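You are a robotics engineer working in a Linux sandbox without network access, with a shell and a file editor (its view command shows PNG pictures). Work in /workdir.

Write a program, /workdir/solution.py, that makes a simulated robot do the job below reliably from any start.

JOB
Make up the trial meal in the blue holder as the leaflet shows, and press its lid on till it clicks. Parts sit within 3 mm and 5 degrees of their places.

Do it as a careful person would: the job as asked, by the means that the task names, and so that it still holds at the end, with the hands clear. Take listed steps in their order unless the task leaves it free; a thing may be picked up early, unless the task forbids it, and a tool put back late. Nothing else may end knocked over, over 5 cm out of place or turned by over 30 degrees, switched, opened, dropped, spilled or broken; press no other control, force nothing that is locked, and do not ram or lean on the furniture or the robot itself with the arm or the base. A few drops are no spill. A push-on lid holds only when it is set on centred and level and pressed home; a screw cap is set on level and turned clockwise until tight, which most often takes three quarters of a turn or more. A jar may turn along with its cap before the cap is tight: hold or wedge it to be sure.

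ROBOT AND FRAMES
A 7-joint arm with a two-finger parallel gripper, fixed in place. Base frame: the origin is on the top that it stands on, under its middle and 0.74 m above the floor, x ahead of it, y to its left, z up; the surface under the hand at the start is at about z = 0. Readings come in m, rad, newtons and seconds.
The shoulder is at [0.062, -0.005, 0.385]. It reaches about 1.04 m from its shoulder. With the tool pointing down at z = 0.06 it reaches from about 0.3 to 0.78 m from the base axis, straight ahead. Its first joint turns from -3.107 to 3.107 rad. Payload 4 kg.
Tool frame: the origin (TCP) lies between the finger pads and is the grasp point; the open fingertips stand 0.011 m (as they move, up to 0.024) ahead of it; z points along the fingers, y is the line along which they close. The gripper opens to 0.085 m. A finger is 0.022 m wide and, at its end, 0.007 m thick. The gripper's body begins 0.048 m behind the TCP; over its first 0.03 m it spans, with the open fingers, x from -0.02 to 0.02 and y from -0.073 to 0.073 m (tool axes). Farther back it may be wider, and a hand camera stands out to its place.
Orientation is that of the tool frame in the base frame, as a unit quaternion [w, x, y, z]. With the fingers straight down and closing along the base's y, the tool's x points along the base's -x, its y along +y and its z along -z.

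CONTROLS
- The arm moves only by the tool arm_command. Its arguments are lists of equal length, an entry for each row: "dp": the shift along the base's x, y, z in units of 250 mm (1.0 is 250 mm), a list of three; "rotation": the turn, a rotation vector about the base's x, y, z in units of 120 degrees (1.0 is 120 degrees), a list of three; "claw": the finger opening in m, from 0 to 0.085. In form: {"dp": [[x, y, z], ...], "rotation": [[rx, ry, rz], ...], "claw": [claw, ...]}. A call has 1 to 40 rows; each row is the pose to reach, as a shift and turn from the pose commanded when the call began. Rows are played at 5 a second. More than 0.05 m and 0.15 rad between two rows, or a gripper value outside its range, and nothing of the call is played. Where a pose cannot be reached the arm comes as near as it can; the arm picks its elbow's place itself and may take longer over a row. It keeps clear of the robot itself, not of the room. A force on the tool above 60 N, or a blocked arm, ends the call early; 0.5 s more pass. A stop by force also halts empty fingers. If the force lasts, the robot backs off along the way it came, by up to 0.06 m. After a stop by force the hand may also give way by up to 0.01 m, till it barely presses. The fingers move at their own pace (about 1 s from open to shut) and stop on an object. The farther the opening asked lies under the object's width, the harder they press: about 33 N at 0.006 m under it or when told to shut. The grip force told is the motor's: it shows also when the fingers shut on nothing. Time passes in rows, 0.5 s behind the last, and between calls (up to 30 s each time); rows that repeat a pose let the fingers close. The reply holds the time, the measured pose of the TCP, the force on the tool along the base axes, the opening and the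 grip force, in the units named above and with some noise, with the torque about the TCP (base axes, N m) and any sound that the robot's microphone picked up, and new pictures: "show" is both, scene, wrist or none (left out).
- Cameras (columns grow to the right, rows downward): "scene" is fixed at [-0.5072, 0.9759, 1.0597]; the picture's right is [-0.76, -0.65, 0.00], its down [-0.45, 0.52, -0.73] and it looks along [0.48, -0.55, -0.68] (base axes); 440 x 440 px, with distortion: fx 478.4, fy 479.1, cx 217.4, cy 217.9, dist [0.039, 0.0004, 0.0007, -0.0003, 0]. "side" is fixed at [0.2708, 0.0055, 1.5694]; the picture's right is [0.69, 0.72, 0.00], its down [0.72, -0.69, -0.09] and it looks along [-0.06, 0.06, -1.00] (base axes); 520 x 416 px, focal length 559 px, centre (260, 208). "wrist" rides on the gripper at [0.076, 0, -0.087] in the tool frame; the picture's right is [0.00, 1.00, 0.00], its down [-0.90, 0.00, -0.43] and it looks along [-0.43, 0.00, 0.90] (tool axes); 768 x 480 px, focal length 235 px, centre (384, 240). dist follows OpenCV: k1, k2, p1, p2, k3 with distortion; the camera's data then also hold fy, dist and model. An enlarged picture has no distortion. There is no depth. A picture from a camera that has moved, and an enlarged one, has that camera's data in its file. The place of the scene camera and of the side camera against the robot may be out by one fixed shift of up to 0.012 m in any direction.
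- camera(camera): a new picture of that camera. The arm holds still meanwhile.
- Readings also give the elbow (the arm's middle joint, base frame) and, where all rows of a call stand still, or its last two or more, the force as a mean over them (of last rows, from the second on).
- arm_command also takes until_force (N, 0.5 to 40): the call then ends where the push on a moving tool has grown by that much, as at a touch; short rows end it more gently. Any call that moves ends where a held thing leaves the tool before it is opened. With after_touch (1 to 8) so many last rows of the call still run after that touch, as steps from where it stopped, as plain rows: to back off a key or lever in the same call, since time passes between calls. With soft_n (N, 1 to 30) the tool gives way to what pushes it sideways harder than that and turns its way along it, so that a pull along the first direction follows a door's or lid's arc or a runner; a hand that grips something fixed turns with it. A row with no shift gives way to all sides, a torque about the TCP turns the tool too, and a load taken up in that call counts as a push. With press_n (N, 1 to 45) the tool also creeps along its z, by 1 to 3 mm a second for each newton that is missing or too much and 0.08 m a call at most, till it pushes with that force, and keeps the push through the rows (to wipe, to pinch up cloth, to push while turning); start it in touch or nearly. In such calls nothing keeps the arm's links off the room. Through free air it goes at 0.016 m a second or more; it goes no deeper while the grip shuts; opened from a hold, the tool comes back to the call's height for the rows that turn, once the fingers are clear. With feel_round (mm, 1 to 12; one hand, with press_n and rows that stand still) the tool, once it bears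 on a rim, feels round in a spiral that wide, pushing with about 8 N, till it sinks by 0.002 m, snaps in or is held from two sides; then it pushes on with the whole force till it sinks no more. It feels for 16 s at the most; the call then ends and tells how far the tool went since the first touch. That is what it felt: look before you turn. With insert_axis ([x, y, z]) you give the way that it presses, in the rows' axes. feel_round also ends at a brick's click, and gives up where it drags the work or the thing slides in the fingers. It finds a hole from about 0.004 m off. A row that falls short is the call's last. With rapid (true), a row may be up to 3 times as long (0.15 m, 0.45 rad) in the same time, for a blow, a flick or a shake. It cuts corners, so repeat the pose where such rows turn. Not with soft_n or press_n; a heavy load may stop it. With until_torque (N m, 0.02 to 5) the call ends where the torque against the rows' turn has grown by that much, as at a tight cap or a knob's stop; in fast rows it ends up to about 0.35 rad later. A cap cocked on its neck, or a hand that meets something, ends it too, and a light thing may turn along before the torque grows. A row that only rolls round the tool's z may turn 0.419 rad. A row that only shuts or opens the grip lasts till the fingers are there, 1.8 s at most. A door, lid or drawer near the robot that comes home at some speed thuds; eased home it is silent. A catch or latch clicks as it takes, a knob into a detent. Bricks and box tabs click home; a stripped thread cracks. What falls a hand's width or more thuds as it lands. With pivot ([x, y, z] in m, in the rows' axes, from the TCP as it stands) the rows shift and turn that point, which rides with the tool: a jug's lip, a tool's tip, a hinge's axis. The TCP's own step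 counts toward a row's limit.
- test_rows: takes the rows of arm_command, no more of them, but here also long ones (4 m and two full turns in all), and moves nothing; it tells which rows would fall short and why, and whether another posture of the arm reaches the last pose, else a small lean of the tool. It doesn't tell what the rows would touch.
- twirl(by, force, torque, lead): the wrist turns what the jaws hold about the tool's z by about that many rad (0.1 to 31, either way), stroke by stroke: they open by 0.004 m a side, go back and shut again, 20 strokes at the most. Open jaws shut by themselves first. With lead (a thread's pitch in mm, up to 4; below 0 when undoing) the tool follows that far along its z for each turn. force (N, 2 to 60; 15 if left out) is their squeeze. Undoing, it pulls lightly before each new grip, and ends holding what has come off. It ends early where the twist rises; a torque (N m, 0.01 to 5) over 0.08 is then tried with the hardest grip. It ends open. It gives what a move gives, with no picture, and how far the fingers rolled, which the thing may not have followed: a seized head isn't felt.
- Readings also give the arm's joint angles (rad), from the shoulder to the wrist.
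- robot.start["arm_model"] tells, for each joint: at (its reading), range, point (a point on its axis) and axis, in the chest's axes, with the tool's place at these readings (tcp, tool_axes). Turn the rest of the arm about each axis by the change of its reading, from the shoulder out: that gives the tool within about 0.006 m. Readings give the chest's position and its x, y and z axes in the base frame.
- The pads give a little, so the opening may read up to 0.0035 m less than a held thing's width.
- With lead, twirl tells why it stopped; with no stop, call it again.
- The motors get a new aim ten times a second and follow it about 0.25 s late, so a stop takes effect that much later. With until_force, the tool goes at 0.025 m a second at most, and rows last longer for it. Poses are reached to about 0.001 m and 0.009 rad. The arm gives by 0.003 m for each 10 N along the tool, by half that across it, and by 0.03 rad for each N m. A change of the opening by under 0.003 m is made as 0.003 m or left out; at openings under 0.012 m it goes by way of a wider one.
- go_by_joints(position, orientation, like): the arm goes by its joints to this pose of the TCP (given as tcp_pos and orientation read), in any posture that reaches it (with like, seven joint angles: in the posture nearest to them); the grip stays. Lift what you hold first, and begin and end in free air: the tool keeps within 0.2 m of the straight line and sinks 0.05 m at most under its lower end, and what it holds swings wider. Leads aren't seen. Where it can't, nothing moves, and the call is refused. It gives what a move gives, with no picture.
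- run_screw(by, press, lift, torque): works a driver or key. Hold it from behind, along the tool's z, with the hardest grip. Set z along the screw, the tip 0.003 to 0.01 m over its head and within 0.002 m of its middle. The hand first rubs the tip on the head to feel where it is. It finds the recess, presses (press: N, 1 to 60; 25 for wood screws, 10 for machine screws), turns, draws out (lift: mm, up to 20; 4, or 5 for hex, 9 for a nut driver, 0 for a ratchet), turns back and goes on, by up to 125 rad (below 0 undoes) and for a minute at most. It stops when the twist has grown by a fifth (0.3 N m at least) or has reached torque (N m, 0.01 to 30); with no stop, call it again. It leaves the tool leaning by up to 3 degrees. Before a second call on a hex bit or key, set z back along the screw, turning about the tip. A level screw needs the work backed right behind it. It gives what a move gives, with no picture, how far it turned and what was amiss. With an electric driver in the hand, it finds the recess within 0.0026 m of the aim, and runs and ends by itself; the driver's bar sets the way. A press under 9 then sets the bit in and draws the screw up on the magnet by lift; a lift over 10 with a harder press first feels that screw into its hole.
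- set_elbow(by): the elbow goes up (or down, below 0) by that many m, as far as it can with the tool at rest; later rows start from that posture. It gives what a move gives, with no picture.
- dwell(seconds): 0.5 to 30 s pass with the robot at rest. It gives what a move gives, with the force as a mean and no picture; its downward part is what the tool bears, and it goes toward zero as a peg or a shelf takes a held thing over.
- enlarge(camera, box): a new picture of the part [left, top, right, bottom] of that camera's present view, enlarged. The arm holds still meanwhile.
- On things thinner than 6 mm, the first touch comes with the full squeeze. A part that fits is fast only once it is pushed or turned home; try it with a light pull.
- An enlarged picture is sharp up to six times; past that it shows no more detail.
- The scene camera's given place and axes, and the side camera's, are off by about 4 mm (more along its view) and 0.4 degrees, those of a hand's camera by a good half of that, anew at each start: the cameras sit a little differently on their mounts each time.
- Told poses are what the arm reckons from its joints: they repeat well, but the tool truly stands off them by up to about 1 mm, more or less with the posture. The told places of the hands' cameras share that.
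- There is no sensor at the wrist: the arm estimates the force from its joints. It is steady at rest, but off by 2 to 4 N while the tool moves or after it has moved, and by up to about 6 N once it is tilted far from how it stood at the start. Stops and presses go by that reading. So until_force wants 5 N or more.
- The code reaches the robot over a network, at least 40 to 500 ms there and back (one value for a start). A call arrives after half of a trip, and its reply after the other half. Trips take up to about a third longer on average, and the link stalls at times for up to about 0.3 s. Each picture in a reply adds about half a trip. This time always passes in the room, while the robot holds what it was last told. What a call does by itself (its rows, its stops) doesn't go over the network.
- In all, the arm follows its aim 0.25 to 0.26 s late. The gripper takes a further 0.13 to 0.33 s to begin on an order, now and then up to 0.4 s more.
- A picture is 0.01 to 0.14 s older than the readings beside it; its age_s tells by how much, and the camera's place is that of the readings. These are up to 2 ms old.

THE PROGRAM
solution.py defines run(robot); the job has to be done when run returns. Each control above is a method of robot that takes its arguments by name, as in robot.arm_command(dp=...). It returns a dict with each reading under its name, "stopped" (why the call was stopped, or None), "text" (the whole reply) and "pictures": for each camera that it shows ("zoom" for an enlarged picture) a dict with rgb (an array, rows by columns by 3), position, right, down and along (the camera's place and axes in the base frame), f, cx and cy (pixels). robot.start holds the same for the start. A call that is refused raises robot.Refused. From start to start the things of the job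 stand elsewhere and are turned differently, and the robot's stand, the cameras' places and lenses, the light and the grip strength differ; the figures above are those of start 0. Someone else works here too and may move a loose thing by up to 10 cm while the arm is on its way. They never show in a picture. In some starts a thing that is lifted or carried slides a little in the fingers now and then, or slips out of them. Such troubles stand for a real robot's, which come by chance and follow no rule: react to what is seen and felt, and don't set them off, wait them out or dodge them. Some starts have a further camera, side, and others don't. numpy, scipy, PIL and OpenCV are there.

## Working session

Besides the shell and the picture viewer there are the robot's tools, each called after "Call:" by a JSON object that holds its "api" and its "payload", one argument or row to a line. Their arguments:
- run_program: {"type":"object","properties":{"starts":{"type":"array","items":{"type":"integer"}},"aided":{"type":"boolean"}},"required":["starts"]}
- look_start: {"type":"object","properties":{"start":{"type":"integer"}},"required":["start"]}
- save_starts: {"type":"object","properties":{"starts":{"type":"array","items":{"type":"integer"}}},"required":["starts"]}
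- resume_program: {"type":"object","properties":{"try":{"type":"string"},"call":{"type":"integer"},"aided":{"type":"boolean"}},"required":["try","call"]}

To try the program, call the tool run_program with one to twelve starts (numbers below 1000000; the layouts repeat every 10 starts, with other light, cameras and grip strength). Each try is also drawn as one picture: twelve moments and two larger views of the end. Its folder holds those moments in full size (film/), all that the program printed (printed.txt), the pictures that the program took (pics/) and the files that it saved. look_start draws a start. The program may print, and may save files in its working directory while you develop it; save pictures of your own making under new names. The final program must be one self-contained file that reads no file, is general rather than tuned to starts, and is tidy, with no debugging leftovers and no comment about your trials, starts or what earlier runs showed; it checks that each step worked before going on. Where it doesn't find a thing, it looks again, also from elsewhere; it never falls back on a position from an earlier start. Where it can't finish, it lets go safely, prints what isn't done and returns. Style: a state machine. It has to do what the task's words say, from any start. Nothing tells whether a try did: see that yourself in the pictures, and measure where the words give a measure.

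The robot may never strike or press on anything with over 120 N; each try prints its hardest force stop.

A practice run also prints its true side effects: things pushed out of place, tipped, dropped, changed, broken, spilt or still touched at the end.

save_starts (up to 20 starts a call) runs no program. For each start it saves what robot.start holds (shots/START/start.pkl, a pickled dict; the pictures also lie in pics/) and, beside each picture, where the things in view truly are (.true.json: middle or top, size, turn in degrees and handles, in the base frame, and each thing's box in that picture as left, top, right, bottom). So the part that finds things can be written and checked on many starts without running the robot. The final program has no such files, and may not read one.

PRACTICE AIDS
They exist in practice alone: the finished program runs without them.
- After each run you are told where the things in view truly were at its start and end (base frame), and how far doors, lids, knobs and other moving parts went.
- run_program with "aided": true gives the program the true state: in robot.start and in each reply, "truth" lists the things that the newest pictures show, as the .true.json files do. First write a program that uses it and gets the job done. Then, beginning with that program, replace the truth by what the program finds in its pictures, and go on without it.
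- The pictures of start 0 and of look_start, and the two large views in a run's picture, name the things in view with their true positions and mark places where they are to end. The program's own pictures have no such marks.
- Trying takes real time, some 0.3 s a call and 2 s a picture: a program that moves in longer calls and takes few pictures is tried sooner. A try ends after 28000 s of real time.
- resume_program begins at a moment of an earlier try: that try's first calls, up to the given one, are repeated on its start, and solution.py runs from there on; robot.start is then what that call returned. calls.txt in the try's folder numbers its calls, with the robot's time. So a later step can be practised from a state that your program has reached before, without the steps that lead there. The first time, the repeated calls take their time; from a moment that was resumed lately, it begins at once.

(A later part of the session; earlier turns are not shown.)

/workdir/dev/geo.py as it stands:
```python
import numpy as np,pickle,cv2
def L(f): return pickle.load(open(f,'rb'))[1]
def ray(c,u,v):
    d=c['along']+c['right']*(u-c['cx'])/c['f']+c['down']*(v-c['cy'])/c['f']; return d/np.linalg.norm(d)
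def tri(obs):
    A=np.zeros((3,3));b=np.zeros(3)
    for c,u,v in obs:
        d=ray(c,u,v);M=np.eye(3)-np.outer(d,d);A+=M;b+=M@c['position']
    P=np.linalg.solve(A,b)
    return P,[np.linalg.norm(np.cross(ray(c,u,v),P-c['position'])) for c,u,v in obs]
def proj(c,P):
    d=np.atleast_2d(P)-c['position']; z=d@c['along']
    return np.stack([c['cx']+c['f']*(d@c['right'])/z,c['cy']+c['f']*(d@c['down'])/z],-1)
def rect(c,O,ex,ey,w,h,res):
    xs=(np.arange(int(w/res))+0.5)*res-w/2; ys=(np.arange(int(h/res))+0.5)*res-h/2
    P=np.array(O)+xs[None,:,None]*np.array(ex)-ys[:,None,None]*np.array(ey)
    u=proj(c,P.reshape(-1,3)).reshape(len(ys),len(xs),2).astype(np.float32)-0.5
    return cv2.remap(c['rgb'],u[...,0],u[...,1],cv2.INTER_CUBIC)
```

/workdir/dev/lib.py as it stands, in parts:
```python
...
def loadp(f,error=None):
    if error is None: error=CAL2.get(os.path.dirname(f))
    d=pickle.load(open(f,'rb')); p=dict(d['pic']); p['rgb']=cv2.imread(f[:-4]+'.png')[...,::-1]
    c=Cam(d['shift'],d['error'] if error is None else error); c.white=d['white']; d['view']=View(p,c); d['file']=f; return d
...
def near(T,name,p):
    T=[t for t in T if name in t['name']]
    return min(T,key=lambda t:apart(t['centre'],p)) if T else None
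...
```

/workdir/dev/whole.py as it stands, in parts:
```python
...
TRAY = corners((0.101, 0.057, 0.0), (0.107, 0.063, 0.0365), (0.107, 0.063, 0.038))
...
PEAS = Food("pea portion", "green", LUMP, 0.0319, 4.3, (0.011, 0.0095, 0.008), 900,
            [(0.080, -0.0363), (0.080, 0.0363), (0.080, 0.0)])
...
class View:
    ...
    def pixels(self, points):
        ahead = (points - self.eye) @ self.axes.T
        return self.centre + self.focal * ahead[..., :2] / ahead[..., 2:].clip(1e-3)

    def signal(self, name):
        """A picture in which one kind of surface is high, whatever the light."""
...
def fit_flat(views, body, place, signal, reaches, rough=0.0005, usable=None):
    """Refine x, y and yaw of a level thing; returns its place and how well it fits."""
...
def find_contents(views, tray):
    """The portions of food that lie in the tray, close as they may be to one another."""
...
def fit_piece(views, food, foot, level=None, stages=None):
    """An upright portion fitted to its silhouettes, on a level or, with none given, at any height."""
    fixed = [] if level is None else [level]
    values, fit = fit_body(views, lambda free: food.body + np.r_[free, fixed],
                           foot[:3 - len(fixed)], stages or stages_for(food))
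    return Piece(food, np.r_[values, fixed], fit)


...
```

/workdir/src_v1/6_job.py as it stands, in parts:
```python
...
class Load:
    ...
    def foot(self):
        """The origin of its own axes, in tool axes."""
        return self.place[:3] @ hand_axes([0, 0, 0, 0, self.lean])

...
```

```bash
cd /workdir; head -c 29000 src/7_job.py
```

```text
# ------------------------------------------------------------------------------------ the job

CARRY_HEIGHT = 0.058    # of the underside of what is carried
HOVER_HEIGHT = 0.07     # of the empty fingertips between things
TOLERANCE = 0.003
PUSH_BEYOND, RETAKE_BEYOND = 0.0015, 0.0026     # errors from which a piece is put right
SWEEP = ((60, -15), (25, -15), (-10, -15), (-45, -15), (-80, -15), (-120, -8),
         (-85, 3), (-35, 3), (15, 3), (50, 3), (80, -3))    # bearings and leans, in degrees
TRAY_GRIPS = [(0.003, 0.003, 0.009, side * np.pi / 2) for side in (1, -1)]      # a divider
LID_GRIPS = [(0.007, 0, 0.0125, 0), (-0.007, 0, 0.0125, np.pi)]                 # the handle
MOST_STEPS, MOST_TROUBLES, MOST_SEARCHES, MOST_TRIES = 400, 20, 4, 5


class Job:
    """A state machine: each state is a method that returns the next one, or None at the end."""

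    def __init__(self, robot):
        self.robot, self.arm, self.camera = robot, Arm(robot), Camera(robot.start)
        self.scene = Scene()
        self.seated = self.closed = False
        self.piece = self.slot = self.spot = self.load = self.origin = self.overview = None
        self.searches, self.tries = 0, Counter()

    # ---- moving and looking

    def way_to(self, goal):
        arm = self.arm
        if arm.at[2] > 0.17 and abs(arm.reading["joint angles"][2]) > 0.6:
            arm.straighten()
        return route(arm.pose, goal, self.balls(), self.scene.solids())

    def balls(self):
        balls = hand_balls(max(self.arm.reading["gripper_width"], self.arm.claw))
        return balls if self.load is None else np.r_[balls, self.load.balls()]

    def move(self, goal, exact=False):
        rows = self.way_to(goal)
        if rows is None:
            raise Trouble("there is no free way for the hand")
        self.arm.follow(rows, exact)
        if self.load is not None and not self.arm.holds:
            raise Trouble("the hand has lost what it held")

    def descend(self, goal):
        """Go straight down to a pose, feeling for anything in the way."""
        if self.arm.touch(goal):
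            raise Trouble("the fingers met something on their way down")

    def let_go(self, width):
        self.arm.grip(width)
        self.load = None
        self.arm.rise(max(0.012, HOVER_HEIGHT + tip(width) - self.arm.at[2]))

    def enlarged(self, box):
        reply = self.robot.enlarge(camera="wrist", box=[int(edge) for edge in box])
        return View(reply["pictures"]["zoom"], self.camera)

    def picture(self, points):
        """An enlarged picture of the hand camera that holds these points."""
        pixels = camera_pixels(self.arm.pose, points)
        return self.enlarged([*pixels.min(0).clip(0, CAMERA_SIZE - 24),
                              *pixels.max(0).clip(24, CAMERA_SIZE)])

    def look(self, points, eye):
        """Bring the camera as near to eye as it gets with the points in sight; take a picture."""
        for pose in itertools.islice(self.scene.viewpoints(points, eye, self.arm.pose, self.balls()), 5):
            rows = self.way_to(pose)
            if rows is not None:
                self.arm.follow(rows)
                return self.picture(points)
        raise Trouble("there is no place to look from")

    def sweep(self):
        """Pictures of the whole table from high above it."""
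        views = []
        for bearing, lean in np.radians(SWEEP):
            eye = put((0.45, 0, 0.62), [SHOULDER[0], 0, 0, bearing])
            self.move(poses_with(CAMERA_AT, eye, [bearing], [lean])[0])
            views.append(self.enlarged([172, 0, 596, FINGER_ROW]))
        return views

    def refresh(self, views, centre, half):
        """Bring the list of loose food up to date round a place; returns what shows there."""
        scene = self.scene
        plan = Plan(views, np.r_[centre[:2], 0.024, 0], (half + 0.035,) * 2, 0.0015)
        seen = [piece for piece in recognise(find_pieces(plan, close=True), scene.loose)
                if apart(piece.foot, centre) < half and not (self.seated and scene.in_holder(piece))]
        scene.loose = seen + [piece for piece in scene.loose if apart(piece.foot, centre) > half - 0.01
                              and all(apart(piece.foot, other.foot) > 0.02 for other in seen)]
        return seen

    def slide(self, view, stages, usable, rough=0.0005):
        """How far the load has slid along the pads, as far as it shows."""
        def shape(values):
            return view.tcp + self.load.slid(*values).points() @ view.tool_axes.T

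        values, fit = fit_body([view], shape, [0.0], stages, rough, usable=usable,
                               prior=lambda values: values / 0.002)
        return values[0] * (fit > 0.4)

    # ---- states: getting to know the table

    def begin(self):
        """Find the holder and the leaflet behind it."""
        scene = self.scene
        self.arm.rise(0.42 - self.arm.at[2])
        views = self.sweep()
        self.camera.white = white_of(views)
        plan = Plan(views, np.array([0.25, 0, 0.018, 0]), (0.55, 0.7), 0.003)
        holder = find_slab(plan, plan.map("blue") > 0.06, HOLDER)
        if holder is None:
            raise Trouble("the holder is not in sight")
        holder[3] += np.pi * (local(SHOULDER, holder)[1] > 0)
        scene.leaflet = find_leaflet(views, holder)
        if scene.leaflet is None:
            raise Trouble("the leaflet is not in sight")
        close = self.calibrate(holder)
        self.take_stock(views, close=False)
        self.refresh(close, scene.holder[:3], 0.1)
        return self.decide

    def calibrate(self, holder):
        """Find the holder exactly, and with it how the camera sits on the hand."""
        bearing, distance = polar(np.r_[holder, 0])[:2]
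        views = []
        for roll in (1.5, -1.5, 0.0):
            self.move(unpolar([bearing, max(distance, 0.24), 0.2, roll, 0]))
            views.append(self.picture(put(HOLDER * [1.15, 1.2, 1], holder)))
        self.arm.grip(0.0)
        fingers = self.enlarged([320, 220, 448, 300])
        self.arm.grip(OPEN)
        holder, fit = fit_holder(views, fingers, holder)
        if fit < 0.5:
            self.camera.error = np.zeros(6)
            raise Trouble("the holder does not show clearly")
        self.scene.holder = holder
        return views

    def take_stock(self, views, close):
        scene = self.scene
        scene.table, plan = (Plan(views, raised(scene.holder, height), WORK_AREA, 0.0025, scene.blinds())
                             for height in (0.005, 0.024))
        scene.mats, scene.lid = find_mats(scene.table), find_lid(scene.table)
        scene.loose = [piece for piece in recognise(find_pieces(plan, close), scene.loose)
                       if not (self.seated and scene.in_holder(piece))]
        if not self.seated:
            scene.tray = find_slab(plan, plan.map("dark") > 0.72, TRAY)
        return self.inspect if self.seated else self.decide

    def survey(self):
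        """Look over the whole table again."""
        return self.take_stock(self.sweep(), close=False)

    def search(self):
        """Look over the table from close by, patch by patch."""
        views = []
        for column, u in enumerate(np.linspace(-0.54, 0.54, 7)):
            for v in np.array([-0.36, -0.18, 0, 0.18, 0.36])[::1 - column % 2 * 2]:
                centre = put((u, v, 0.012), self.scene.holder)
                with suppress(Trouble):
                    if apart(centre, SHOULDER) > 0.12:
                        views.append(self.look(around(centre, 0.11), centre + UP * 0.28))
        return self.take_stock(views, close=True) if views else self.survey

    def seek(self, name):
        """The state that looks for a missing thing, by turns from afar and from close by."""
        self.searches += 1
        print(f"looking for the {name}")
        if self.searches > MOST_SEARCHES:
            return self.finish
        return self.survey if self.searches % 2 else self.search

    def decide(self):
        """Choose the next step, in the leaflet's order."""
        scene = self.scene
        self.piece = self.slot = None
        if not self.seated:
            self.piece = next(filter(scene.in_holder, scene.loose), None)
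            return self.fetch_food if self.piece else self.fetch_tray
        for food in RECIPE:
            filling = sorted(enumerate(scene.filling(food)), key=lambda item: item[1][1] is None)
            for number, (self.slot, self.piece) in filling:
                step = self.put_right(number) if self.piece else self.choose_piece(food)
                if step:
                    self.tries[food, number] += 1
                    return step
        self.piece = self.slot = None
        return self.fetch_lid

    def choose_piece(self, food):
        """Pieces that are awkward to reach go first, while the tray leaves the hand most room."""
        stock = [piece for piece in self.scene.loose if piece.may_be(food)]
        if not stock:
            return self.seek(food.name)
        self.piece = max(stock, key=lambda piece: (piece.food is food) - piece.failures
                         + 100 * min(piece.score, DOUBTFUL) + abs(apart(piece.foot, SHOULDER) - 0.45))
        self.piece.food = food
        return self.fetch_food

    def put_right(self, number):
        """The state that mends the place of the chosen piece in the tray, if one is called for."""
        scene, piece = self.scene, self.piece
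        error = apart(piece.foot, self.slot)
        if error < PUSH_BEYOND or self.tries[piece.food, number] > MOST_TRIES:
            return None
        if scene.lies_flat(piece) and scene.shove(piece, self.slot):
            return self.nudge
        if error > RETAKE_BEYOND:
            with suppress(Trouble):
                self.plan_grasp()
                return self.fetch_food
        return None

    # ---- states: the tray

    def take_flat(self, body, place, grips, width, goals):
        """Take the tray or the lid, lift it and note what the hand holds."""
        arm = self.arm
        grasp = self.scene.grasp_flat(body, place, grips, width, goals)
        if grasp is None:
            raise Trouble("there is no room for the fingers")
        arm.grip(width + 0.024)
        self.move(raised(grasp, HOVER_HEIGHT - 0.012), exact=True)
        self.descend(grasp)
        if abs(arm.grip(0.0)[0] - width) > 0.003:
            raise Trouble("the fingers did not shut on it")
        self.load, self.origin, self.searches = Load.taken(body, place, arm.measured), place, 0

    def lower_flat(self, goal, height, stages, rough):
        """Lower the tray or the lid onto its goal; returns by how much it stopped above it."""
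        arm = self.arm

        def beside_hand(view, points):
            return camera_pixels(arm.pose, points)[:, 1] < FINGER_ROW + 60

        self.move(raised(self.load.pose_for(goal), height), exact=True)
        view = self.picture(arm.at + self.load.points() * 1.1 @ arm.axes.T)
        slide = self.slide(view, stages, beside_hand, rough)
        if abs(slide) > 0.0015:
            self.load = self.load.slid(slide)
            self.move(raised(self.load.pose_for(goal), height), exact=True)
        home = self.load.pose_for(goal)
        arm.follow(arm.line(raised(home, 0.022)), exact=True)
        arm.touch(raised(home, -0.005))
        return arm.tcp[2] - home[2]

    def fetch_tray(self):
        scene = self.scene
        if scene.tray is None:
            return self.seek("tray")
        view = self.look(put(TRAY * [1.2, 1.3, 1], scene.tray), scene.tray[:3] + UP * 0.27)
        tray, fit = fit_flat([view], TRAY, scene.tray, "dark", (0.015, 0.006, 0.002))
        if fit < 0.7:
            return self.seek("tray")
        scene.tray = tray_way_round([view], tray)
        self.take_flat(TRAY, scene.tray, TRAY_GRIPS, 0.004, [raised(scene.holder, HOLDER_FLOOR)])
        scene.tray = None
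        self.arm.rise(0.05)
        return self.seat_tray

    def seat_tray(self):
        goal = raised(self.scene.holder, HOLDER_FLOOR)
        for _ in range(3):
            if self.lower_flat(goal, 0.04, [("dark", 0.008), ("colour", 0.003)], 0.0005) < 0.009:
                self.let_go(0.02)
                self.scene.tray, self.seated = goal, True
                return self.inspect
            self.arm.rise(0.03)
        raise Trouble("the tray does not go into the holder")

    def inspect(self):
        """Look at the tray in the holder and at what lies in it."""
        scene = self.scene
        view = self.look(put(TRAY * [1.2, 1.3, 1], scene.tray), scene.tray[:3] + UP * 0.27)
        tray, fit = fit_flat([view], TRAY, scene.tray, "dark", (0.005, 0.002))
        if fit < 0.5 or apart(tray, scene.holder) > 0.004:
            self.seated = bool(scene.inside)
            raise Trouble("the tray does not sit in the holder")
        scene.inside = recognise(find_contents([view], tray), scene.inside)
        for piece in scene.inside:
            stages = [(piece.food.signal.replace("grain", "light"), 0.005), ("colour", 0.0025)]
            found = fit_piece([view], piece.food, piece.foot, tray[2] + TRAY_FLOOR, stages)
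            piece.foot, piece.score = found.foot, found.score
        scene.tray, self.overview = tray, view
        return self.decide

    # ---- states: the food

    def plan_grasp(self):
        """Choose where the piece is to be let go, and how to take it for that."""
        scene, piece = self.scene, self.piece
        if self.slot is None or np.any(piece.tilt):
            self.spot = scene.free_spot(piece.food.radius, piece)
        else:
            self.spot, _ = scene.landing(piece, self.slot)
        grasp = scene.grasp(piece, self.spot, self.arm.pose)
        if grasp is None:
            raise Trouble(f"there is no room for the fingers at a {piece.food.name}")
        return grasp

    def measure(self, views):
        """Find from two views what the chosen piece is, and just how it lies."""
        piece = self.piece
        if piece.food.signal == "red" and not piece.sure:
            piece.food = red_food(views, piece.foot)
        free = fit_piece(views, piece.food, piece.foot)
        levels = [HOLDER_FLOOR + TRAY_FLOOR * self.seated] if self.scene.in_holder(free) else [0, MAT_TOP]
        level = min(levels, key=lambda z: abs(z - free.foot[2]))
        found = fit_piece(views, piece.food, free.foot, level)
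        askew = free if piece.food is MEATBALL else fit_tilted(views, piece.food, free.foot)
        if askew.score > found.score + 0.15 or abs(level - free.foot[2]) > 0.005:
            found = askew if np.hypot(*askew.tilt) > 0.15 else free
        if found.score < 0.4:
            raise Trouble(f"a {piece.food.name} does not show clearly")
        piece.foot, piece.tilt, piece.sure = found.foot, found.tilt, True

    def fetch_food(self):
        """Look at the chosen piece from two places, and take it."""
        arm, scene, piece, food = self.arm, self.scene, self.piece, self.piece.food
        first, known = self.overview, piece in scene.inside and scene.lies_flat(piece)
        if piece in scene.loose:
            first = self.look(around(piece.middle, 0.045), piece.foot + UP * 0.2)
            seen = [other for other in self.refresh([first], piece.foot, 0.06) if other.may_be(food)]
            if not seen:
                return self.seek(food.name) if piece.score > DOUBTFUL and self.seated else self.decide
            piece = self.piece = min(seen, key=lambda other: apart(other.foot, piece.foot))
            piece.food, piece.foot = food, fit_piece([first], food, piece.foot, 0.005).foot
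        grasp, arm.claw = self.plan_grasp()
        for _ in range(3):
            hover = raised(grasp, max(0.04, HOVER_HEIGHT + tip(arm.claw) - grasp[2]))
            self.move(hover)
            if not known:
                self.measure([first, self.picture(around(piece.middle, food.radius + 0.012))])
            if piece.food is not food:
                return self.decide
            grasp, arm.claw = self.plan_grasp()
            if np.abs(wrap(grasp[3:] - hover[3:])).max() < 0.3:
                break
        self.move(raised(grasp, food.height + 0.005 if piece in scene.loose else 0.035), exact=True)
        self.descend(grasp)
        if not arm.hold(food.width, food.squeeze):
            raise Trouble(f"the fingers did not shut on a {food.name}")
        for pieces in (scene.loose, scene.inside):
            pieces[:] = [other for other in pieces if other is not piece]
        self.load = Load.taken(body_of(food, 0 * UP, piece.tilt), np.r_[piece.foot, 0], arm.measured)
        self.load.foot[1] = self.searches = 0
        arm.rise(max(0.02, CARRY_HEIGHT - piece.foot[2]))
        return self.put_aside if self.slot is None or np.any(piece.tilt) else self.place_food

    def carry_food(self, spot):
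        """Bring the piece over a spot; returns the pose at which to let it go, and its cost."""
        release, cost = self.scene.release(self.piece, self.load, spot)
        if not np.isfinite(cost):
            raise Trouble("there is no room to let go")
        foot = release[:3] + hand_axes(release) @ self.load.foot
        self.move(raised(release, max(0.012, CARRY_HEIGHT - foot[2])), exact=True)
        return release

    def place_food(self):
        """Put the piece into the tray, unless it sits so badly in the fingers that it is taken anew."""
        arm, scene, food = self.arm, self.scene, self.piece.food
        if not scene.has_room(Piece(food, self.spot), self.spot, 0.005):
            raise Trouble("its place in the tray is taken")
        release = self.carry_food(self.spot)
        middle = arm.at + arm.axes @ self.load.foot + UP * food.height / 2
        slide = self.slide(self.picture(around(middle, food.radius + 0.016)), stages_for(food),
                           lambda view, points: np.abs((points - view.tcp) @ view.tool_axes[:, 1])
                           < 0.75 * food.radius)
        if abs(slide) > 0.0022:
            return self.put_aside
        self.load = self.load.slid(slide / 2)
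        release[:3] -= hand_axes(release)[:, 0] * slide / 2
        arm.touch(release)
        self.let_go(2 * food.radius + LET_GO)
        scene.inside.append(Piece(food, self.spot, sure=True))
        return self.inspect

    def put_aside(self):
        """Set down on the table whatever the hand holds."""
        arm, scene, piece = self.arm, self.scene, self.piece
        if piece is None:
            home = self.load.pose_for(self.origin)
            self.move(raised(home, 0.05))
            arm.touch(raised(home, -0.005))
            self.let_go(0.045)
            return self.survey
        spot = scene.free_spot(piece.food.radius)
        arm.touch(self.carry_food(spot))
        self.let_go(2 * piece.food.radius + 0.012)
        scene.loose.append(Piece(piece.food, spot, sure=True))
        return self.inspect if self.seated else self.decide

    def nudge(self):
        """Shift the chosen piece to its slot without lifting it."""
        arm = self.arm
        first, last, away, width = self.scene.shove(self.piece, self.slot)
        arm.grip(width)
        self.move(raised(first, HOVER_HEIGHT + tip(width) - first[2]))
        arm.follow(arm.line(raised(first, 0.028)), exact=True)
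        self.descend(raised(first, 0.004))
        arm.play(raised(first, [0.002, 0.001, 0, 0]))
        arm.touch(last, 8.0, 0.0015)
        self.piece.foot = self.slot
        arm.play(raised(away, [0, 0, 0.001, 0.003, 0.008]))
        self.let_go(width)
        return self.inspect

    # ---- states: the lid

    def fetch_lid(self):
        scene = self.scene
        if not all(scene.lies_flat(piece) for piece in scene.inside):
            return self.finish
        if scene.lid is None:
            return self.seek("lid")
        points = put(LID_RIM * [1.2, 1.3, 1], scene.lid)
        views = [self.look(points, put((u, 0, 0.27), scene.lid)) for u in (0.06, -0.06)]
        lid, fit = fit_flat(views, LID_RIM, scene.lid, "line", (0.012, 0.006), 0.0008)
        if fit < 0.5:
            return self.seek("lid")
        scene.lid = lid
        goals = [raised(scene.tray, LID_SEAT) + [0, 0, 0, yaw] for yaw in (0, np.pi)]
        self.take_flat(LID_RIM, lid, LID_GRIPS, 0.022, goals)
        scene.lid = None
        self.arm.rise(0.06)
        return self.press_lid

    def press_lid(self):
        arm, scene = self.arm, self.scene
        goals = [raised(scene.tray, LID_SEAT) + [0, 0, 0, yaw] for yaw in (0, np.pi)]
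        goal = min(goals, key=lambda goal: strain(self.load.pose_for(goal))
                   + 9 * ~reachable(self.load.pose_for(goal)))
        for force in (20, 25, 30):
            if self.lower_flat(goal, 0.045, [("line", 0.008), ("line", 0.005)], 0.0008) < 0.004:
                arm.touch(raised(arm.pose, -0.015), force, 0.002)
            if not arm.clicked:     # it bears on the rim: feel round for where it sinks
                arm.play([arm.pose] * 10, press_n=force, feel_round=4, insert_axis=[0, 0, -1])
                arm.take_measured()
            if arm.clicked:
                self.let_go(0.045)
                scene.lid = goal
                return self.check_lid
            arm.rise(0.03)
        raise Trouble("the lid does not click")

    def check_lid(self):
        """See that the lid, with the hand off it, sits squarely on the tray."""
        scene = self.scene
        view = self.look(put(LID_RIM * [1.2, 1.3, 1], scene.lid), scene.lid[:3] + UP * 0.25)
        lid, fit = fit_flat([view], LID_RIM, scene.lid, "line", (0.006, 0.004), 0.0008)
        self.closed = fit > 0.4 and apart(lid, scene.tray) < TOLERANCE
        return self.finish

    # ---- states: trouble, and the end

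    def recover(self):
        """Get the hand clear and empty, and look at the table anew."""
        arm = self.arm
        if self.load is not None and arm.holds:
            arm.play(arm.line(raised(arm.pose, 0.02)))
            return self.put_aside
        self.load = None
        if self.piece:
            self.piece.failures += 1
        if arm.reading["grip_force"] > 1:
            arm.grip(min(arm.reading["gripper_width"] + 0.006, OPEN))
        arm.play(arm.line(raised(arm.pose, max(0.01, 0.12 - arm.at[2]))))
        return self.begin if self.scene.holder is None else self.survey

    def finish(self):
        """Let go of anything held, and tell what is not done."""
        arm = self.arm
        if self.load is not None and arm.holds:
            with suppress(Trouble):
                arm.touch(raised(arm.pose, 0.015 - arm.at[2]))
            arm.grip(min(arm.reading["gripper_width"] + 0.01, OPEN))
        arm.play(arm.line(raised(arm.pose, max(0.0, 0.16 - arm.at[2]))))
        undone = ["the tray is not in the holder"] * (not self.seated)
        for food in RECIPE * self.seated:
            for slot, piece in self.scene.filling(food):
                if piece is None:
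                    undone.append(f"a {food.name} is missing")
                elif apart(piece.foot, slot) > TOLERANCE:
                    undone.append(f"a {food.name} lies {1000 * apart(piece.foot, slot):.1f} mm off its place")
        undone += ["the lid is not on"] * (not self.closed)
        print("Not done: " + "; ".join(undone) if undone else "The meal is made up and its lid is on.")


def run(robot):
    job = Job(robot)
    state, troubles, steps = job.begin, 0, 0
    while state is not None:
        steps += 1
        if troubles >= MOST_TROUBLES or steps > MOST_STEPS:
            state = job.finish
        try:
            state = state()
        except (Trouble, robot.Refused) as trouble:
            print(f"{state.__name__}: {trouble}")
            if state == job.finish:
                return
            state, troubles = job.recover, troubles + 1
```

```bash
cd /workdir; cat dev/hooks.py; cat dev/sh.sh; cat dev/lib.py; cat dev/fake.py; cat dev/d1.py; ls runs | tail -30; ls runs/021_start50 | head -20; ls runs/021_start50/pics | tail; du -sh runs
```

```text
# ======================= development hooks (not part of the final program) =======================
import pickle as _pk, sys as _sys, traceback as _tb, json as _json, os as _os, time as _time
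np.set_printoptions(precision=4, suppress=True, linewidth=250)
_LOG = open('log.txt', 'w', buffering=1)
_S = dict(n=0, state='', t=0.0, job=None, truth=None)
def log(*a): print(f"{_S['t']:6.1f}", *a, file=_LOG)
class _Spy:
    def __init__(s, r): s.r = r; s.start = r.start; s.Refused = r.Refused; s.calls = 0
    def __getattr__(s, name):
        f = getattr(s.r, name)
        def call(**kw):
            s.calls += 1
            try: o = f(**kw)
            except s.Refused as e:
                log('REFUSED', name, e); raise
            _S['t'] = o.get('time_s', _S['t'])
            if 'truth' in o: _S['truth'] = o['truth']
            if name in ('arm_command', 'go_by_joints'):
                extra = {k: v for k, v in kw.items() if k not in ('dp', 'rotation', 'claw', 'like', 'position', 'orientation')}
                log(f'  #{s.calls}', name[:3], len(kw.get('dp', [])), extra or '', o['tcp_pos'], 'w', o['gripper_width'], o['grip_force'], 'F', o['wrist_force'], 'q', np.round(o['joint angles'], 2).tolist(), (o['stopped'] or '')[:70], o.get('heard', ''), 'REACH' if 'out of reach' in o['text'] else '')
            for cam, p in o.get('pictures', {}).items():
                j = _S['job']; c = j.scene; n = f"p{s.calls:04d}_{_S['state']}"
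                cv2.imwrite(n + '.png', p['rgb'][..., ::-1], [cv2.IMWRITE_PNG_COMPRESSION, 1])
                _pk.dump(dict(pic={k: v for k, v in p.items() if k != 'rgb'}, truth=o.get('truth'), shift=j.camera.shift, error=j.camera.error.copy(), white=j.camera.white, pose=j.arm.pose, width=j.arm.reading['gripper_width'],
                              food=j.piece.food.name if j.piece else None, foot=j.piece.foot.copy() if j.piece else None, slot=j.slot, spot=j.spot, load=None if j.load is None else (j.load.foot.copy(), j.load.yaw, j.load.lean),
                              holder=c.holder, tray=c.tray, lid=c.lid, leaflet=c.leaflet, t=_S['t']), open(n + '.pkl', 'wb'))
                log(f'  #{s.calls} PIC', n)
            return o
        return call
def _near(name, p):
    T = [t for t in (_S['truth'] or []) if name in t['name']]
    if not T or p is None: return ''
    t = min(T, key=lambda t: apart(t['centre'], p))
    return f"err {np.round((np.array(p[:2]) - t['centre'][:2]) * 1000, 1)} z {t['foot_top_z'][0]} tilt {t['tilt']} yaw {t['yaw']}"
def _uv(p, slot, c): return np.round(((p - slot) @ turn(c.tray[3]))[:2] * 1000, 1).tolist()
def _wrap(name):
    f = getattr(Job, name)
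    def state(self):
        c = self.scene
        _S['state'], _S['job'] = name, self; log('STATE', name, (self.piece.food.name, self.piece.foot) if self.piece else ''); c0 = _time.process_time()
        try: return f(self)
        except Trouble as e:
            log('TROUBLE', name, e); raise
        finally:
            if name in ('begin', 'survey', 'search'):
                log(' holder', c.holder, 'err', self.camera.error, 'leaflet', c.leaflet, 'tray', c.tray, 'lid', c.lid, 'mats', [(m.centre, np.round(m.half, 3)) for m in c.mats])
                for p in c.loose: log('   ', p.food.name, p.foot, round(float(p.score), 3), _near(p.food.name, p.foot))
            if name == 'inspect' and self.seated:
                log(' tray', np.round(local(c.tray[:3], c.holder)[:2] * 1000, 1), round(np.degrees(wrap(c.tray[3] - c.holder[3])), 1), _near('tray', c.tray))
                log(' inside', len(c.inside), ' '.join(f"{fd.name[0]}{k}{_uv(p.foot, s, c)}{'' if p.score > 0.6 else '?%.2f' % p.score}" for fd in RECIPE for k, (s, p) in enumerate(c.filling(fd)) if p))
            if name == 'fetch_food' and self.piece:
                log(' piece', self.piece.foot, np.round(self.piece.tilt, 2), _near(self.piece.food.name, self.piece.foot), 'k', round(self.arm.stiffness), 'lean', round(np.degrees(self.arm.pose[4])), 'foot', self.load and self.load.foot)
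            if _time.process_time() - c0 > 3: log(' cpu', round(_time.process_time() - c0, 1))
    state.__name__ = name
    setattr(Job, name, state)
for _n in 'begin survey search fetch_tray seat_tray inspect fetch_food place_food put_aside nudge fetch_lid press_lid check_lid recover finish'.split():
    if hasattr(Job, _n): _wrap(_n)
def _tap(cls, name, show):
    f = getattr(cls, name)
    def g(*a, **k):
        r = f(*a, **k); log('  ', name, show(r, *a)); return r
    setattr(cls, name, g)
_tap(Job, 'slide', lambda r, *a: np.round(r * 1000, 1))
_tap(Job, 'lower_flat', lambda r, *a: round(r * 1000, 1))
_tap(Job, 'carry_food', lambda r, j, spot: f"off {_uv(spot, j.slot, j.scene) if j.slot is not None else spot} drop {1000 * ((r[:3] + hand_axes(r) @ j.load.foot)[2] - spot[2]):.1f} hd {np.degrees(wrap(r[3] - j.scene.holder[3])):.0f} lean {np.degrees(r[4]):.0f}")
_rf = red_food
def red_food(views, foot):
    r = _rf(views, foot)
    T = [t for t in (_S['truth'] or []) if 'meatball' in t['name'] or 'gravy' in t['name']]
    log('   red_food', r.name, 'truth', T and min(T, key=lambda t: apart(t['centre'], foot))['name'], 'scores', round(fit_piece(views, MEATBALL, foot).score, 2), round(fit_tilted(views, GRAVY, foot).score, 2), 'redness', round(float(redness(views, foot + UP * 0.016)), 3))
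    return r
_run = run
def run(robot):
    try: _run(_Spy(robot))
    except Exception:
        log(_tb.format_exc()); print(_tb.format_exc()[-900:])


def resumed(robot, meta):
    """A job in the state of an earlier try (for experiments)."""
    Camera.__init__ = lambda self, start: None
    j = Job(robot); c = j.scene; _S['job'] = j
    j.camera.shift, j.camera.error, j.camera.white = (np.array(meta[k]) for k in ('shift', 'error', 'white'))
    j.camera.white = j.camera.white.astype(np.float32)
    c.holder, c.tray, c.lid, c.leaflet = (None if meta[k] is None else np.array(meta[k]) for k in ('holder', 'tray', 'lid', 'leaflet'))
    j.seated = True; j.arm.claw = meta['width']
    return j
#!/bin/bash
# short view of a log: last 'inside' entries only
grep -v '  #' $1/log.txt | grep -v "^ *[0-9.]*     " | grep -v "STATE inspect\|STATE place_food\| tray \[\| cpu \| holder \[" | sed -E "s/array\(//; s/\]\)\)/]/; s/frozen //; s/ +/ /g" | awk '/ inside /{s=$1" in "$3; for(i=4;i<NF;i+=2){k=substr($i,1,2); v=$i $(i+1); t=v; gsub(/[a-z][0-9]\[|\].*/,"",t); split(t,a,","); if(!(k in X) || (a[1]-X[k])^2+(a[2]-Y[k])^2>1.5 || v ~ /\?/) s=s" "v; X[k]=a[1]; Y[k]=a[2]}; print s; next} {print}' | cut -c1-170
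import sys,glob,pickle,json,time,re
sys.path.insert(0,'/workdir/dev')
src=''.join(open(f).read() for f in sorted(glob.glob('/workdir/src/[0-9]*.py')))
open('/workdir/dev/whole.py','w').write(src)
from whole import *
from mont import mont
from geo import L
np.set_printoptions(precision=3,suppress=True,linewidth=200)
def truth_of(s):
    T={}
    for f in glob.glob(f'/workdir/shots/{s%10}/pics/*.true.json'):
        for t in json.load(open(f))['things']: T[(t['name'],tuple(t['centre']))]=t
    return list(T.values())
HOLD={0:(.24,.2,-90),2:(.24,.2,-90),3:(.24,.2,-90),4:(.24,.15,-90),8:(.24,.15,-90),1:(.3111,-.0283,-135),7:(.3111,-.0283,-135),5:(.3818,.0424,-135),6:(.3818,.0424,-135),9:(.3818,.0424,-135)}
def holder_of(s): h=HOLD[s%10]; return np.array([h[0],h[1],0,np.radians(h[2])])
class Cam:
    def __init__(s,shift=0,e=None): s.shift=shift; s.error=np.zeros(6) if e is None else e; s.white=np.ones(3,np.float32)
def gray(m,lo,hi): return cv2.cvtColor((np.nan_to_num((m-lo)/(hi-lo)).clip(0,1)*255).astype(np.uint8),cv2.COLOR_GRAY2BGR)
def draw(v,body,sig=None,reach=0.003,usable=None,gamma=0.8):
    im=np.ascontiguousarray((255*(np.nan_to_num(v.rgb)/255)**gamma)[...,::-1].astype(np.uint8))
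    h=cv2.convexHull((v.pixels(body)*8-4).astype(np.int32)); cv2.polylines(im,[h],True,(0,255,255),1,cv2.LINE_AA,3)
    if sig:
        for p in Outline(v,body,sig,reach,usable).found: cv2.circle(im,tuple((p*8-4).astype(int)),12,(255,0,255),-1,cv2.LINE_AA,3)
    return im
import os
CAL2=pickle.load(open('/workdir/dev/cal2.pkl','rb')) if os.path.exists('/workdir/dev/cal2.pkl') else {}
def loadp(f,error=None):
    if error is None: error=CAL2.get(os.path.dirname(f))
    d=pickle.load(open(f,'rb')); p=dict(d['pic']); p['rgb']=cv2.imread(f[:-4]+'.png')[...,::-1]
    c=Cam(d['shift'],d['error'] if error is None else error); c.white=d['white']; d['view']=View(p,c); d['file']=f; return d
def metas(pattern):
    for f in sorted(glob.glob(pattern)):
        d=pickle.load(open(f,'rb')); d['file']=f; yield d
def near(T,name,p):
    T=[t for t in T if name in t['name']]
    return min(T,key=lambda t:apart(t['centre'],p)) if T else None
FOODS={f.name:f for f in RECIPE}
"""Logic test with a kinematic robot and true perception."""
from lib import *
import whole as W
LEAF={}
for d in glob.glob('/workdir/runs/01[45]_start3?'):
    LEAF[int(d[-1])]=list(metas(d+'/p*.pkl'))[-1]['leaflet']
MATS=pickle.load(open('/workdir/dev/mats.pkl','rb')) if os.path.exists('/workdir/dev/mats.pkl') else {}
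class Fake:
    class Refused(Exception): pass
    def __init__(s,L,seed):
        s.rng=np.random.default_rng(seed); s.start=pickle.load(open(f'/workdir/shots/{L}/start.pkl','rb')); s.L=L
        s.p=np.array(s.start['tcp_pos']); s.R=rotation_of(s.start); s.w=0.085; s.held=None; s.rows=0; s.calls=0
        s.pieces=[]
        T=list({(t['name'],tuple(t['centre'])):t for m in list(metas(glob.glob(f'/workdir/runs/01[45]_start3{L}')[0]+'/p*.pkl'))[:11] for t in m['truth']}.values())
        for t in T:
            f=next((f for f in RECIPE if f.name in t['name']),None)
            if f and all(apart(t['centre'],q.foot)>0.01 for q in s.pieces): s.pieces.append(Piece(f,np.r_[t['centre'][:2],t['centre'][2]-f.height/2]))
            if 'tray' in t['name']: s.tray=np.r_[t['centre'][:2],0,np.radians(t['yaw'])]
            if 'lid' in t['name']: s.lid=np.r_[t['centre'][:2],0,np.radians(t['yaw'])]
    def reading(s,**k):
        f=10 if s.held is not None else 0
        return dict(tcp_pos=list(s.p),orientation=list(np.roll(Rotation.from_matrix(s.R).as_quat(),1)),gripper_width=s.w,grip_force=f,stopped=None,text='',heard='snap',**{'joint angles':[0]*7},**k)
    def arm_command(s,dp,rotation,claw,**o):
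        dp=np.array(dp)*0.25; R=Rotation.from_rotvec(np.array(rotation)*np.radians(120)); s.rows+=len(dp); s.calls+=1
        assert np.linalg.norm(np.diff(np.r_[[[0,0,0]],dp],axis=0),axis=1).max()<0.05
        RR=Rotation.concatenate([Rotation.identity(),R]); assert (RR[1:]*RR[:-1].inv()).magnitude().max()<0.15
        s.p=s.p+dp[-1]; s.R=R[-1].as_matrix()@s.R; c=claw[-1]; j=s.job
        if s.held is None and c<s.w-1e-4 and s.p[2]<0.08:
            st=s.state
            if st=='fetch_tray' and c==0: s.held='tray'; s.w=0.004
            elif st=='fetch_lid' and c==0: s.held='lid'; s.w=0.022
            elif st=='fetch_food' and c<2*j.piece.food.radius:
                s.held=min(s.pieces,key=lambda q:apart(q.foot,j.piece.foot)); s.off=(s.held.foot-s.p)@s.R; s.w=c+0.003
            else: s.w=c
        elif s.held is not None and c>s.w:
            if isinstance(s.held,Piece):
                f=s.p+s.R@s.off; lv=0.012 if j.seated and j.scene.in_holder(Piece(None,f)) else 0
                s.drops.append((s.held.food.name[0],round((f[2]-lv)*1000),round(np.degrees(j.arm.pose[4]))))
                s.held.foot=np.r_[f[:2]+s.rng.normal(0,s.noise,2),lv]
            s.held=None; s.w=c
        elif s.held is None: s.w=c
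        r=s.reading()
        if s.state=='nudge' and o and abs(dp[-1][2])<1e-4:
            q=min(s.pieces,key=lambda q:apart(q.foot,j.piece.foot)); n=dp[-1]/np.linalg.norm(dp[-1]); q.foot=q.foot+dp[-1]-0.002*n
        if o and s.state in('seat_tray','press_lid'): s.p[2]+=0.004; r=s.reading(); r['stopped']='force'
        return r
def go(L,seed,noise=0.0006):
    r=Fake(L,seed); r.noise=noise; r.drops=[]; j=r.job=Job(r); sc=j.scene; h=holder_of(L)
    copy=lambda q:Piece(q.food,q.foot+np.r_[r.rng.normal(0,0.0003,2),0])
    j.enlarged=lambda box:None; j.slide=lambda v,st,n,*a:np.zeros(n)
    class P: 
        cell=0.0025; u,v=np.arange(-.64,.64,cell),np.arange(-.48,.48,cell); points=put(np.stack(np.broadcast_arrays(u,v[:,None],0.0),-1),h)
    W.plain_table=lambda p:np.ones(p.points.shape[:2],bool); W.tray_way_round=lambda v,p:p; W.red_food=lambda v,foot:min(r.pieces,key=lambda q:apart(q.foot,foot)).food
    W.fit_flat=lambda v,b,p,*a:(p,1.0)
    W.find_contents=lambda v,t:[copy(q) for q in r.pieces if sc.in_holder(q)]
    W.fit_piece=lambda v,f,foot,*a:copy(min(r.pieces,key=lambda q:apart(q.foot,foot)))
    def stock(*a,**k):
        sc.loose=[copy(q) for q in r.pieces if not(j.seated and sc.in_holder(q))]; sc.table=P; sc.lid=r.lid; sc.mats=MATS.get(L,[])
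        if not j.seated: sc.tray=r.tray
        return j.inspect if j.seated else j.decide
    j.take_stock=stock
    j.refresh=lambda v,c,half:[p for p in sc.loose if apart(p.foot,c)<half]
    def begin():
        j.arm.rise(0.42-j.arm.at[2]); j.sweep(); sc.holder=h; sc.leaflet=LEAF[L]; return stock()
    state=begin; seq=[]; t0=time.time(); n=0
    while state is not None and n<4 and len(seq)<int(os.environ.get('N',150)):
        r.state=state.__name__; seq.append(r.state)
        if os.environ.get('V'): print(r.state, j.piece and (j.piece.food.name,j.piece.foot),j.slot,j.spot,flush=True)
        try: state=state()
        except Trouble as e: print('  TROUBLE',r.state,e,j.piece and (j.piece.food.name,j.piece.foot),j.arm.pose); state=j.recover; n+=1
    print(L,len(r.pieces),'rows',r.rows,'calls',r.calls,'nudges',seq.count('nudge'),'aside',seq.count('put_aside'),' '.join(f'{a}{b}/{c}' for a,b,c in r.drops),f'{time.time()-t0:.0f}s',flush=True)
    return j
if __name__=='__main__':
    for L in sys.argv[1:]: go(int(L),0)
from fake import *
import whole as W
old=W.route
def r2(a,b,balls,solids):
    r=old(a,b,balls,solids)
    if r is None:
        print('NO ROUTE',a,b,'reach',reachable(np.array([a,b])),posture(np.array([a,b])),'clear',clearance(np.array([a,b]),balls,solids))
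        rows=rows_through([polar(a),polar(b)],0.015); print(reachable(rows)*1,clearance(rows,balls,solids))
    return r
W.route=r2
go(int(sys.argv[1]),0)
015_start34
015_start35
015_start36
015_start37
015_start38
015_start39
016_start40
016_start41
017_start40
018_start40
019_start40
020_start40
021_start42
021_start43
021_start44
021_start45
021_start46
021_start47
021_start48
021_start49
021_start50
021_start51
022_start42
023_start42
024_start42
025_start42
026_start42
027_start42
028_start42
029_start42
calls.txt
film
film.png
log.txt
p0003_begin.pkl
p0003_begin.png
p0005_begin.pkl
p0005_begin.png
p0007_begin.pkl
p0007_begin.png
p0009_begin.pkl
p0009_begin.png
p0011_begin.pkl
p0011_begin.png
p0014_begin.pkl
p0014_begin.png
p0017_begin.pkl
p0017_begin.png
p0019_begin.pkl
p0019_begin.png
469_zoom.json
469_zoom.png
471_zoom.json
471_zoom.png
483_zoom.json
483_zoom.png
488_zoom.json
488_zoom.png
500_zoom.json
500_zoom.png
3.2G	runs
```

```bash
cd /workdir; dev/sh.sh runs/021_start50 | tail -50; cat dev/final.py; cat dev/meta.py; cat dev/e3.py
```

```text
 613.7 piece [ 0.431 -0.189 0. ] [0. 0.] err [-0. 0.] z 0.059 tilt 0 yaw 180.0 k 3594 lean 0 foot [0.0002 0. 0.0355]
 618.4 carry_food off [0.0, 0.0] drop 6.5 hd 90 lean 0
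 618.4 slide -0.2
627.2 in 8 g1[-0.4,-0.3]
 627.2 STATE fetch_food ('gravy pellet', [ 0.4713, -0.1355, 0. ]
 635.9 red_food gravy pellet truth gravy pellet scores 0.72 0.99 redness 0.432
 651.2 piece [ 0.4721 -0.1359 0. ] [0. 0.] err [0.1 0.1] z 0.058 tilt 0 yaw -159.0 k 3594 lean 0 foot [-0.0004 0. 0.0349]
 661.1 carry_food off [0.0, 0.0] drop 9.5 hd 90 lean -0
 661.1 slide 0.0
670.3 in 9 g2[-0.1,-0.2]
 670.3 STATE nudge ('gravy pellet', [0.2051, 0.2817, 0.012 ]
699.4 in 9 m3[-1.1,0.4] g0[-0.3,-0.3]
 699.4 STATE fetch_food ('rice portion', [ 0.0611, -0.204 , 0. ]
 729.3 piece [ 0.0573 -0.1995 0. ] [0. 0.] err [0.3 0.5] z 0.058 tilt 0 yaw -4.0 k 3594 lean 16 foot [0.0046 0. 0.038 ]
 734.8 carry_food off [0.0, 0.0] drop 4.5 hd 105 lean 16
 734.8 slide 0.0
744.7 in 10 r0[0.5,-0.2]
 744.7 STATE fetch_food ('rice portion', [ 0.3408, -0.2725, 0. ]
 767.5 piece [ 0.3421 -0.268 0.0067] [ 0.34 -0. ] err [0.1 0. ] z 0.047 tilt 23 yaw -29.0 k 3208 lean 0 foot [0.0002 0. 0.0342]
 767.5 STATE put_aside ('rice portion', [ 0.3421, -0.268 , 0.0067]
 775.0 carry_food off [-31.1, 113.2] drop 7.6 hd 120 lean 0
785.4 in 10
 785.4 STATE fetch_food ('rice portion', [0.3801, 0.1998, 0. ]
 808.2 piece [0.3773 0.1991 0. ] [0. 0.] err [0.3 0.1] z 0.058 tilt 0 yaw 79.0 k 2232 lean 4 foot [0.0007 0. 0.0392]
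 810.6 carry_food off [0.0, 0.0] drop 3.5 hd 105 lean 4
 810.6 slide -0.6
819.8 in 11 r1[-1.2,0.1]
 819.8 STATE fetch_food ('pea portion', [ 0.2236, -0.1996, 0. ]
 841.4 piece [ 0.2223 -0.198 0.01 ] [0. 0.] err [ 0.3 -0. ] z 0.058 tilt 0 yaw 121.0 k 2232 lean 16 foot [0.0034 0. 0.0353]
 849.3 carry_food off [-0.0, 17.0] drop 0.5 hd 165 lean 16
 849.3 slide 0.8
861.3 in 12 p0[-1.0,16.5]
 861.3 STATE nudge ('pea portion', [0.2193, 0.1217, 0.012 ]
897.4 in 12 p0[12.3,-8.7]
 897.4 STATE fetch_food ('pea portion', [ 0.1731, -0.3169, 0. ]
 918.2 piece [ 0.174 -0.3131 0. ] [0. 0.] err [ 1. -0.1] z 0.058 tilt 0 yaw 148.0 k 2232 lean 12 foot [0.0033 0. 0.0366]
 925.3 carry_food off [0.0, -20.0] drop 0.5 hd -180 lean 12
 925.3 slide 0.5
936.5 in 13 p0[1.1,-0.7] p1[-0.9,-21.2]
 936.5 STATE nudge ('pea portion', [0.2543, 0.1212, 0.012 ]
965.1 in 13 p1[-0.4,-1.1]
 965.1 STATE fetch_food ('pea portion', [ 0.4516, -0.2359, 0. ]
 986.4 piece [ 0.4562 -0.2412 0. ] [0. 0.] err [ 0.2 -0.2] z 0.058 tilt 0 yaw -39.0 k 2232 lean 16 foot [0.0039 0. 0.0372]
 997.7 carry_food off [0.0, 0.0] drop 12.5 hd 165 lean 16
 997.7 slide 0.6
1008.5 in 14 p0[5.2,-6.0]?0.44 p2[-1.1,-1.2]
1008.5 STATE nudge ('pea portion', [0.2381, 0.1215, 0.012 ]
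1034.4 in 14 p0[12.6,-9.1] p2[13.0,-1.7]?0.57
1034.4 STATE fetch_lid 
1034.4 STATE finish 
from lib import *
# true end state of aided runs, in the tray's frame
for d in sys.argv[1:]:
    M=[m for m in metas(d+'/p*_inspect.pkl')]+[m for m in metas(d+'/p*_check_lid.pkl')]; T=M[-1]['truth']; s=int(d.rstrip('/').split('start')[1]); h=holder_of(s)
    tr=next(t for t in T if 'tray' in t['name']); fr=np.r_[tr['centre'][:2],0,h[3]]; out=[]; worst=0
    for f in RECIPE:
        for k,sl in enumerate(f.slots):
            t=near(T,f.name,put((*sl,0),fr))
            if t is None: out.append(f'{f.name[0]}{k} --'); continue
            e=(local(np.array(t['centre']),fr)[:2]-sl)*1000; worst=max(worst,np.hypot(*e)); out.append(f"{f.name[0]}{k}({e[0]:.1f},{e[1]:.1f})"+(f"t{t['tilt']}" if t['tilt']>1 else '')+('!!' if np.hypot(*e)>2.5 else ''))
    print(s,'tray',(local(fr[:3],h)[:2]*1000).round(1),f'worst {worst:.1f}',' '.join(out))
import sys,pickle,numpy as np
m=pickle.load(open(sys.argv[1],'rb'))
print('META =',{k:(None if m[k] is None else np.round(m[k],6).tolist()) for k in ('shift','error','white','holder','tray','lid','leaflet','width')})
META = {'shift': [0.000174, -0.0007, -0.000148], 'error': [0.001477, -0.000605, -3.1e-05, 0.002802, 0.004268, 0.001986], 'white': [0.9701089859008789, 1.0328949689865112, 1.0], 'holder': [0.239583, 0.199942, 0.0, 4.713212], 'tray': [0.239263, 0.200141, 0.008, 4.713034], 'lid': [0.298515, -0.021259, 0.0, 6.284009], 'leaflet': [0.483697, 0.18782, 0.0, 4.852015], 'width': 0.0341}
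OFFSET = [0.003, -0.0025, 0, 0.015]
def _run(robot):
    j = resumed(robot, META); c = j.scene; arm = j.arm
    j.inspect()
    for p in c.inside:
        if p.food.signal == 'red': p.food = GRAVY if local(p.foot, c.tray)[1] < -0.015 else MEATBALL
    j.inspect()
    st = j.decide(); n = 0
    while st.__name__ != 'fetch_lid' and n < 30: st = st(); n += 1
    j.fetch_lid()
    true = c.tray.copy(); c.tray = c.tray + OFFSET
    f = arm.play
    def play(poses, **o):
        r = f(poses, **o)
        if 'feel_round' in o: log('FEEL', arm.reading['text'])
        return r
    arm.play = play
    j.press_lid(); c.tray = true; c.lid = c.lid - OFFSET
    j.check_lid(); log('closed', j.closed); j.finish()
```

```bash
cd /workdir; cat dev/mont.py; ls runs/021_start50/*inspect.pkl | tail -8; cat > dev/b1.py <<'E'
from lib import *
fs=sorted(glob.glob('/workdir/runs/021_start50/p*_inspect.pkl'))[-6:]
ims=[]
for f in fs:
    d=loadp(f); v=d['view']; tray,fit=fit_flat([v],TRAY,d['tray'],'dark',(0.005,0.002))
    P=find_contents([v],tray); im=np.ascontiguousarray((255*(v.rgb/255)**0.8)[...,::-1].astype(np.uint8))
    for p in P:
        q=fit_piece([v],p.food,p.foot,0.012,[(p.food.signal.replace('grain','light'),0.005),('colour',0.0025)])
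        for ft,c in ((np.r_[p.foot[:2],0.012],(255,0,0)),(q.foot,(0,255,255))):
            cv2.polylines(im,[cv2.convexHull((v.pixels(p.food.body+ft)).astype(np.int32))],True,c,1)
        if p.food is PEAS: print(f[-17:],p.score,(p.foot*1000).round(1),(q.foot*1000).round(1),q.score,near(d['truth'],'pea',p.foot)['centre'])
    ims.append(im); print(im.shape)
cv2.imwrite('/workdir/v/b1.png',np.vstack([np.hstack([cv2.resize(i,(640,420)) for i in ims[k:k+2]]) for k in (0,2,4)]))
E
cd dev; python3 b1.py
```

```text
import sys,cv2,numpy as np,pickle
def load(f):
    if f.endswith('.pkl'): return np.ascontiguousarray(pickle.load(open(f,'rb'))[1]['rgb'][:,:,::-1])
    return cv2.imread(f)
def mont(out,files,cols=2,gamma=1.0,scale=1.0):
    ims=[load(f) if isinstance(f,str) else f for f in files]
    if gamma!=1: ims=[(255*(i/255.)**gamma).astype(np.uint8) for i in ims]
    if scale!=1: ims=[cv2.resize(i,None,fx=scale,fy=scale,interpolation=cv2.INTER_AREA if scale<1 else cv2.INTER_CUBIC) for i in ims]
    H=max(i.shape[0] for i in ims);W=max(i.shape[1] for i in ims)
    rows=(len(ims)+cols-1)//cols
    M=np.zeros((rows*H,cols*W,3),np.uint8)
    for k,i in enumerate(ims):
        i=i.copy()
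        if isinstance(files[k],str): cv2.putText(i,files[k].split('/')[-1],(4,14),0,0.5,(0,0,255),1)
        M[k//cols*H:k//cols*H+i.shape[0],k%cols*W:k%cols*W+i.shape[1]]=i
    cv2.imwrite(out,M)
if __name__=='__main__':
    mont(sys.argv[1],sys.argv[5:],int(sys.argv[2]),float(sys.argv[3]),float(sys.argv[4]))
runs/021_start50/p0339_inspect.pkl
runs/021_start50/p0356_inspect.pkl
runs/021_start50/p0373_inspect.pkl
runs/021_start50/p0390_inspect.pkl
runs/021_start50/p0406_inspect.pkl
runs/021_start50/p0418_inspect.pkl
runs/021_start50/p0439_inspect.pkl
runs/021_start50/p0451_inspect.pkl
p0373_inspect.pkl 0.8661207580771734 [219.7 121.    0. ] [219.3 121.7  12. ] 0.8 [0.22, 0.121, 0.023]
(480, 768, 3)
p0390_inspect.pkl 0.9021603207394558 [193.7 110.6   0. ] [194.1 108.8  12. ] 0.625 [0.203, 0.119, 0.023]
(480, 768, 3)
p0406_inspect.pkl 0.9280364254525849 [253.8 120.5   0. ] [254.3 121.2  12. ] 0.8083333333333333 [0.255, 0.12, 0.023]
p0406_inspect.pkl 0.8638892991067598 [201.8 116.9   0. ] [202.2 119.6  12. ] 0.675 [0.203, 0.119, 0.023]
(480, 768, 3)
p0418_inspect.pkl 0.9716343715745311 [274.9 120.4   0. ] [274.4 120.7  12. ] 0.8666666666666667 [0.275, 0.12, 0.023]
p0418_inspect.pkl 0.8719757413580616 [201.9 117.8   0. ] [202.2 119.8  12. ] 0.6416666666666667 [0.203, 0.119, 0.023]
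(480, 768, 3)
p0439_inspect.pkl 0.9677788850788998 [274.9 120.3   0. ] [274.5 120.6  12. ] 0.7916666666666666 [0.275, 0.12, 0.023]
p0439_inspect.pkl 0.9102367429736686 [237.9 120.5   0. ] [238.1 121.5  12. ] 0.85 [0.239, 0.121, 0.023]
p0439_inspect.pkl 0.8768388184244519 [195.9 114.8   0. ] [196.9 115.5  12. ] 0.44166666666666665 [0.203, 0.119, 0.023]
(480, 768, 3)
p0451_inspect.pkl 0.9149898600991397 [275.1 120.8   0. ] [275.  119.9  12. ] 0.7583333333333333 [0.275, 0.12, 0.023]
p0451_inspect.pkl 0.90973602570907 [194.  110.3   0. ] [193.9 108.4  12. ] 0.6166666666666667 [0.203, 0.118, 0.023]
p0451_inspect.pkl 0.8722072293987536 [239. 108.   0.] [237.6 107.6  12. ] 0.575 [0.24, 0.12, 0.023]
(480, 768, 3)
```

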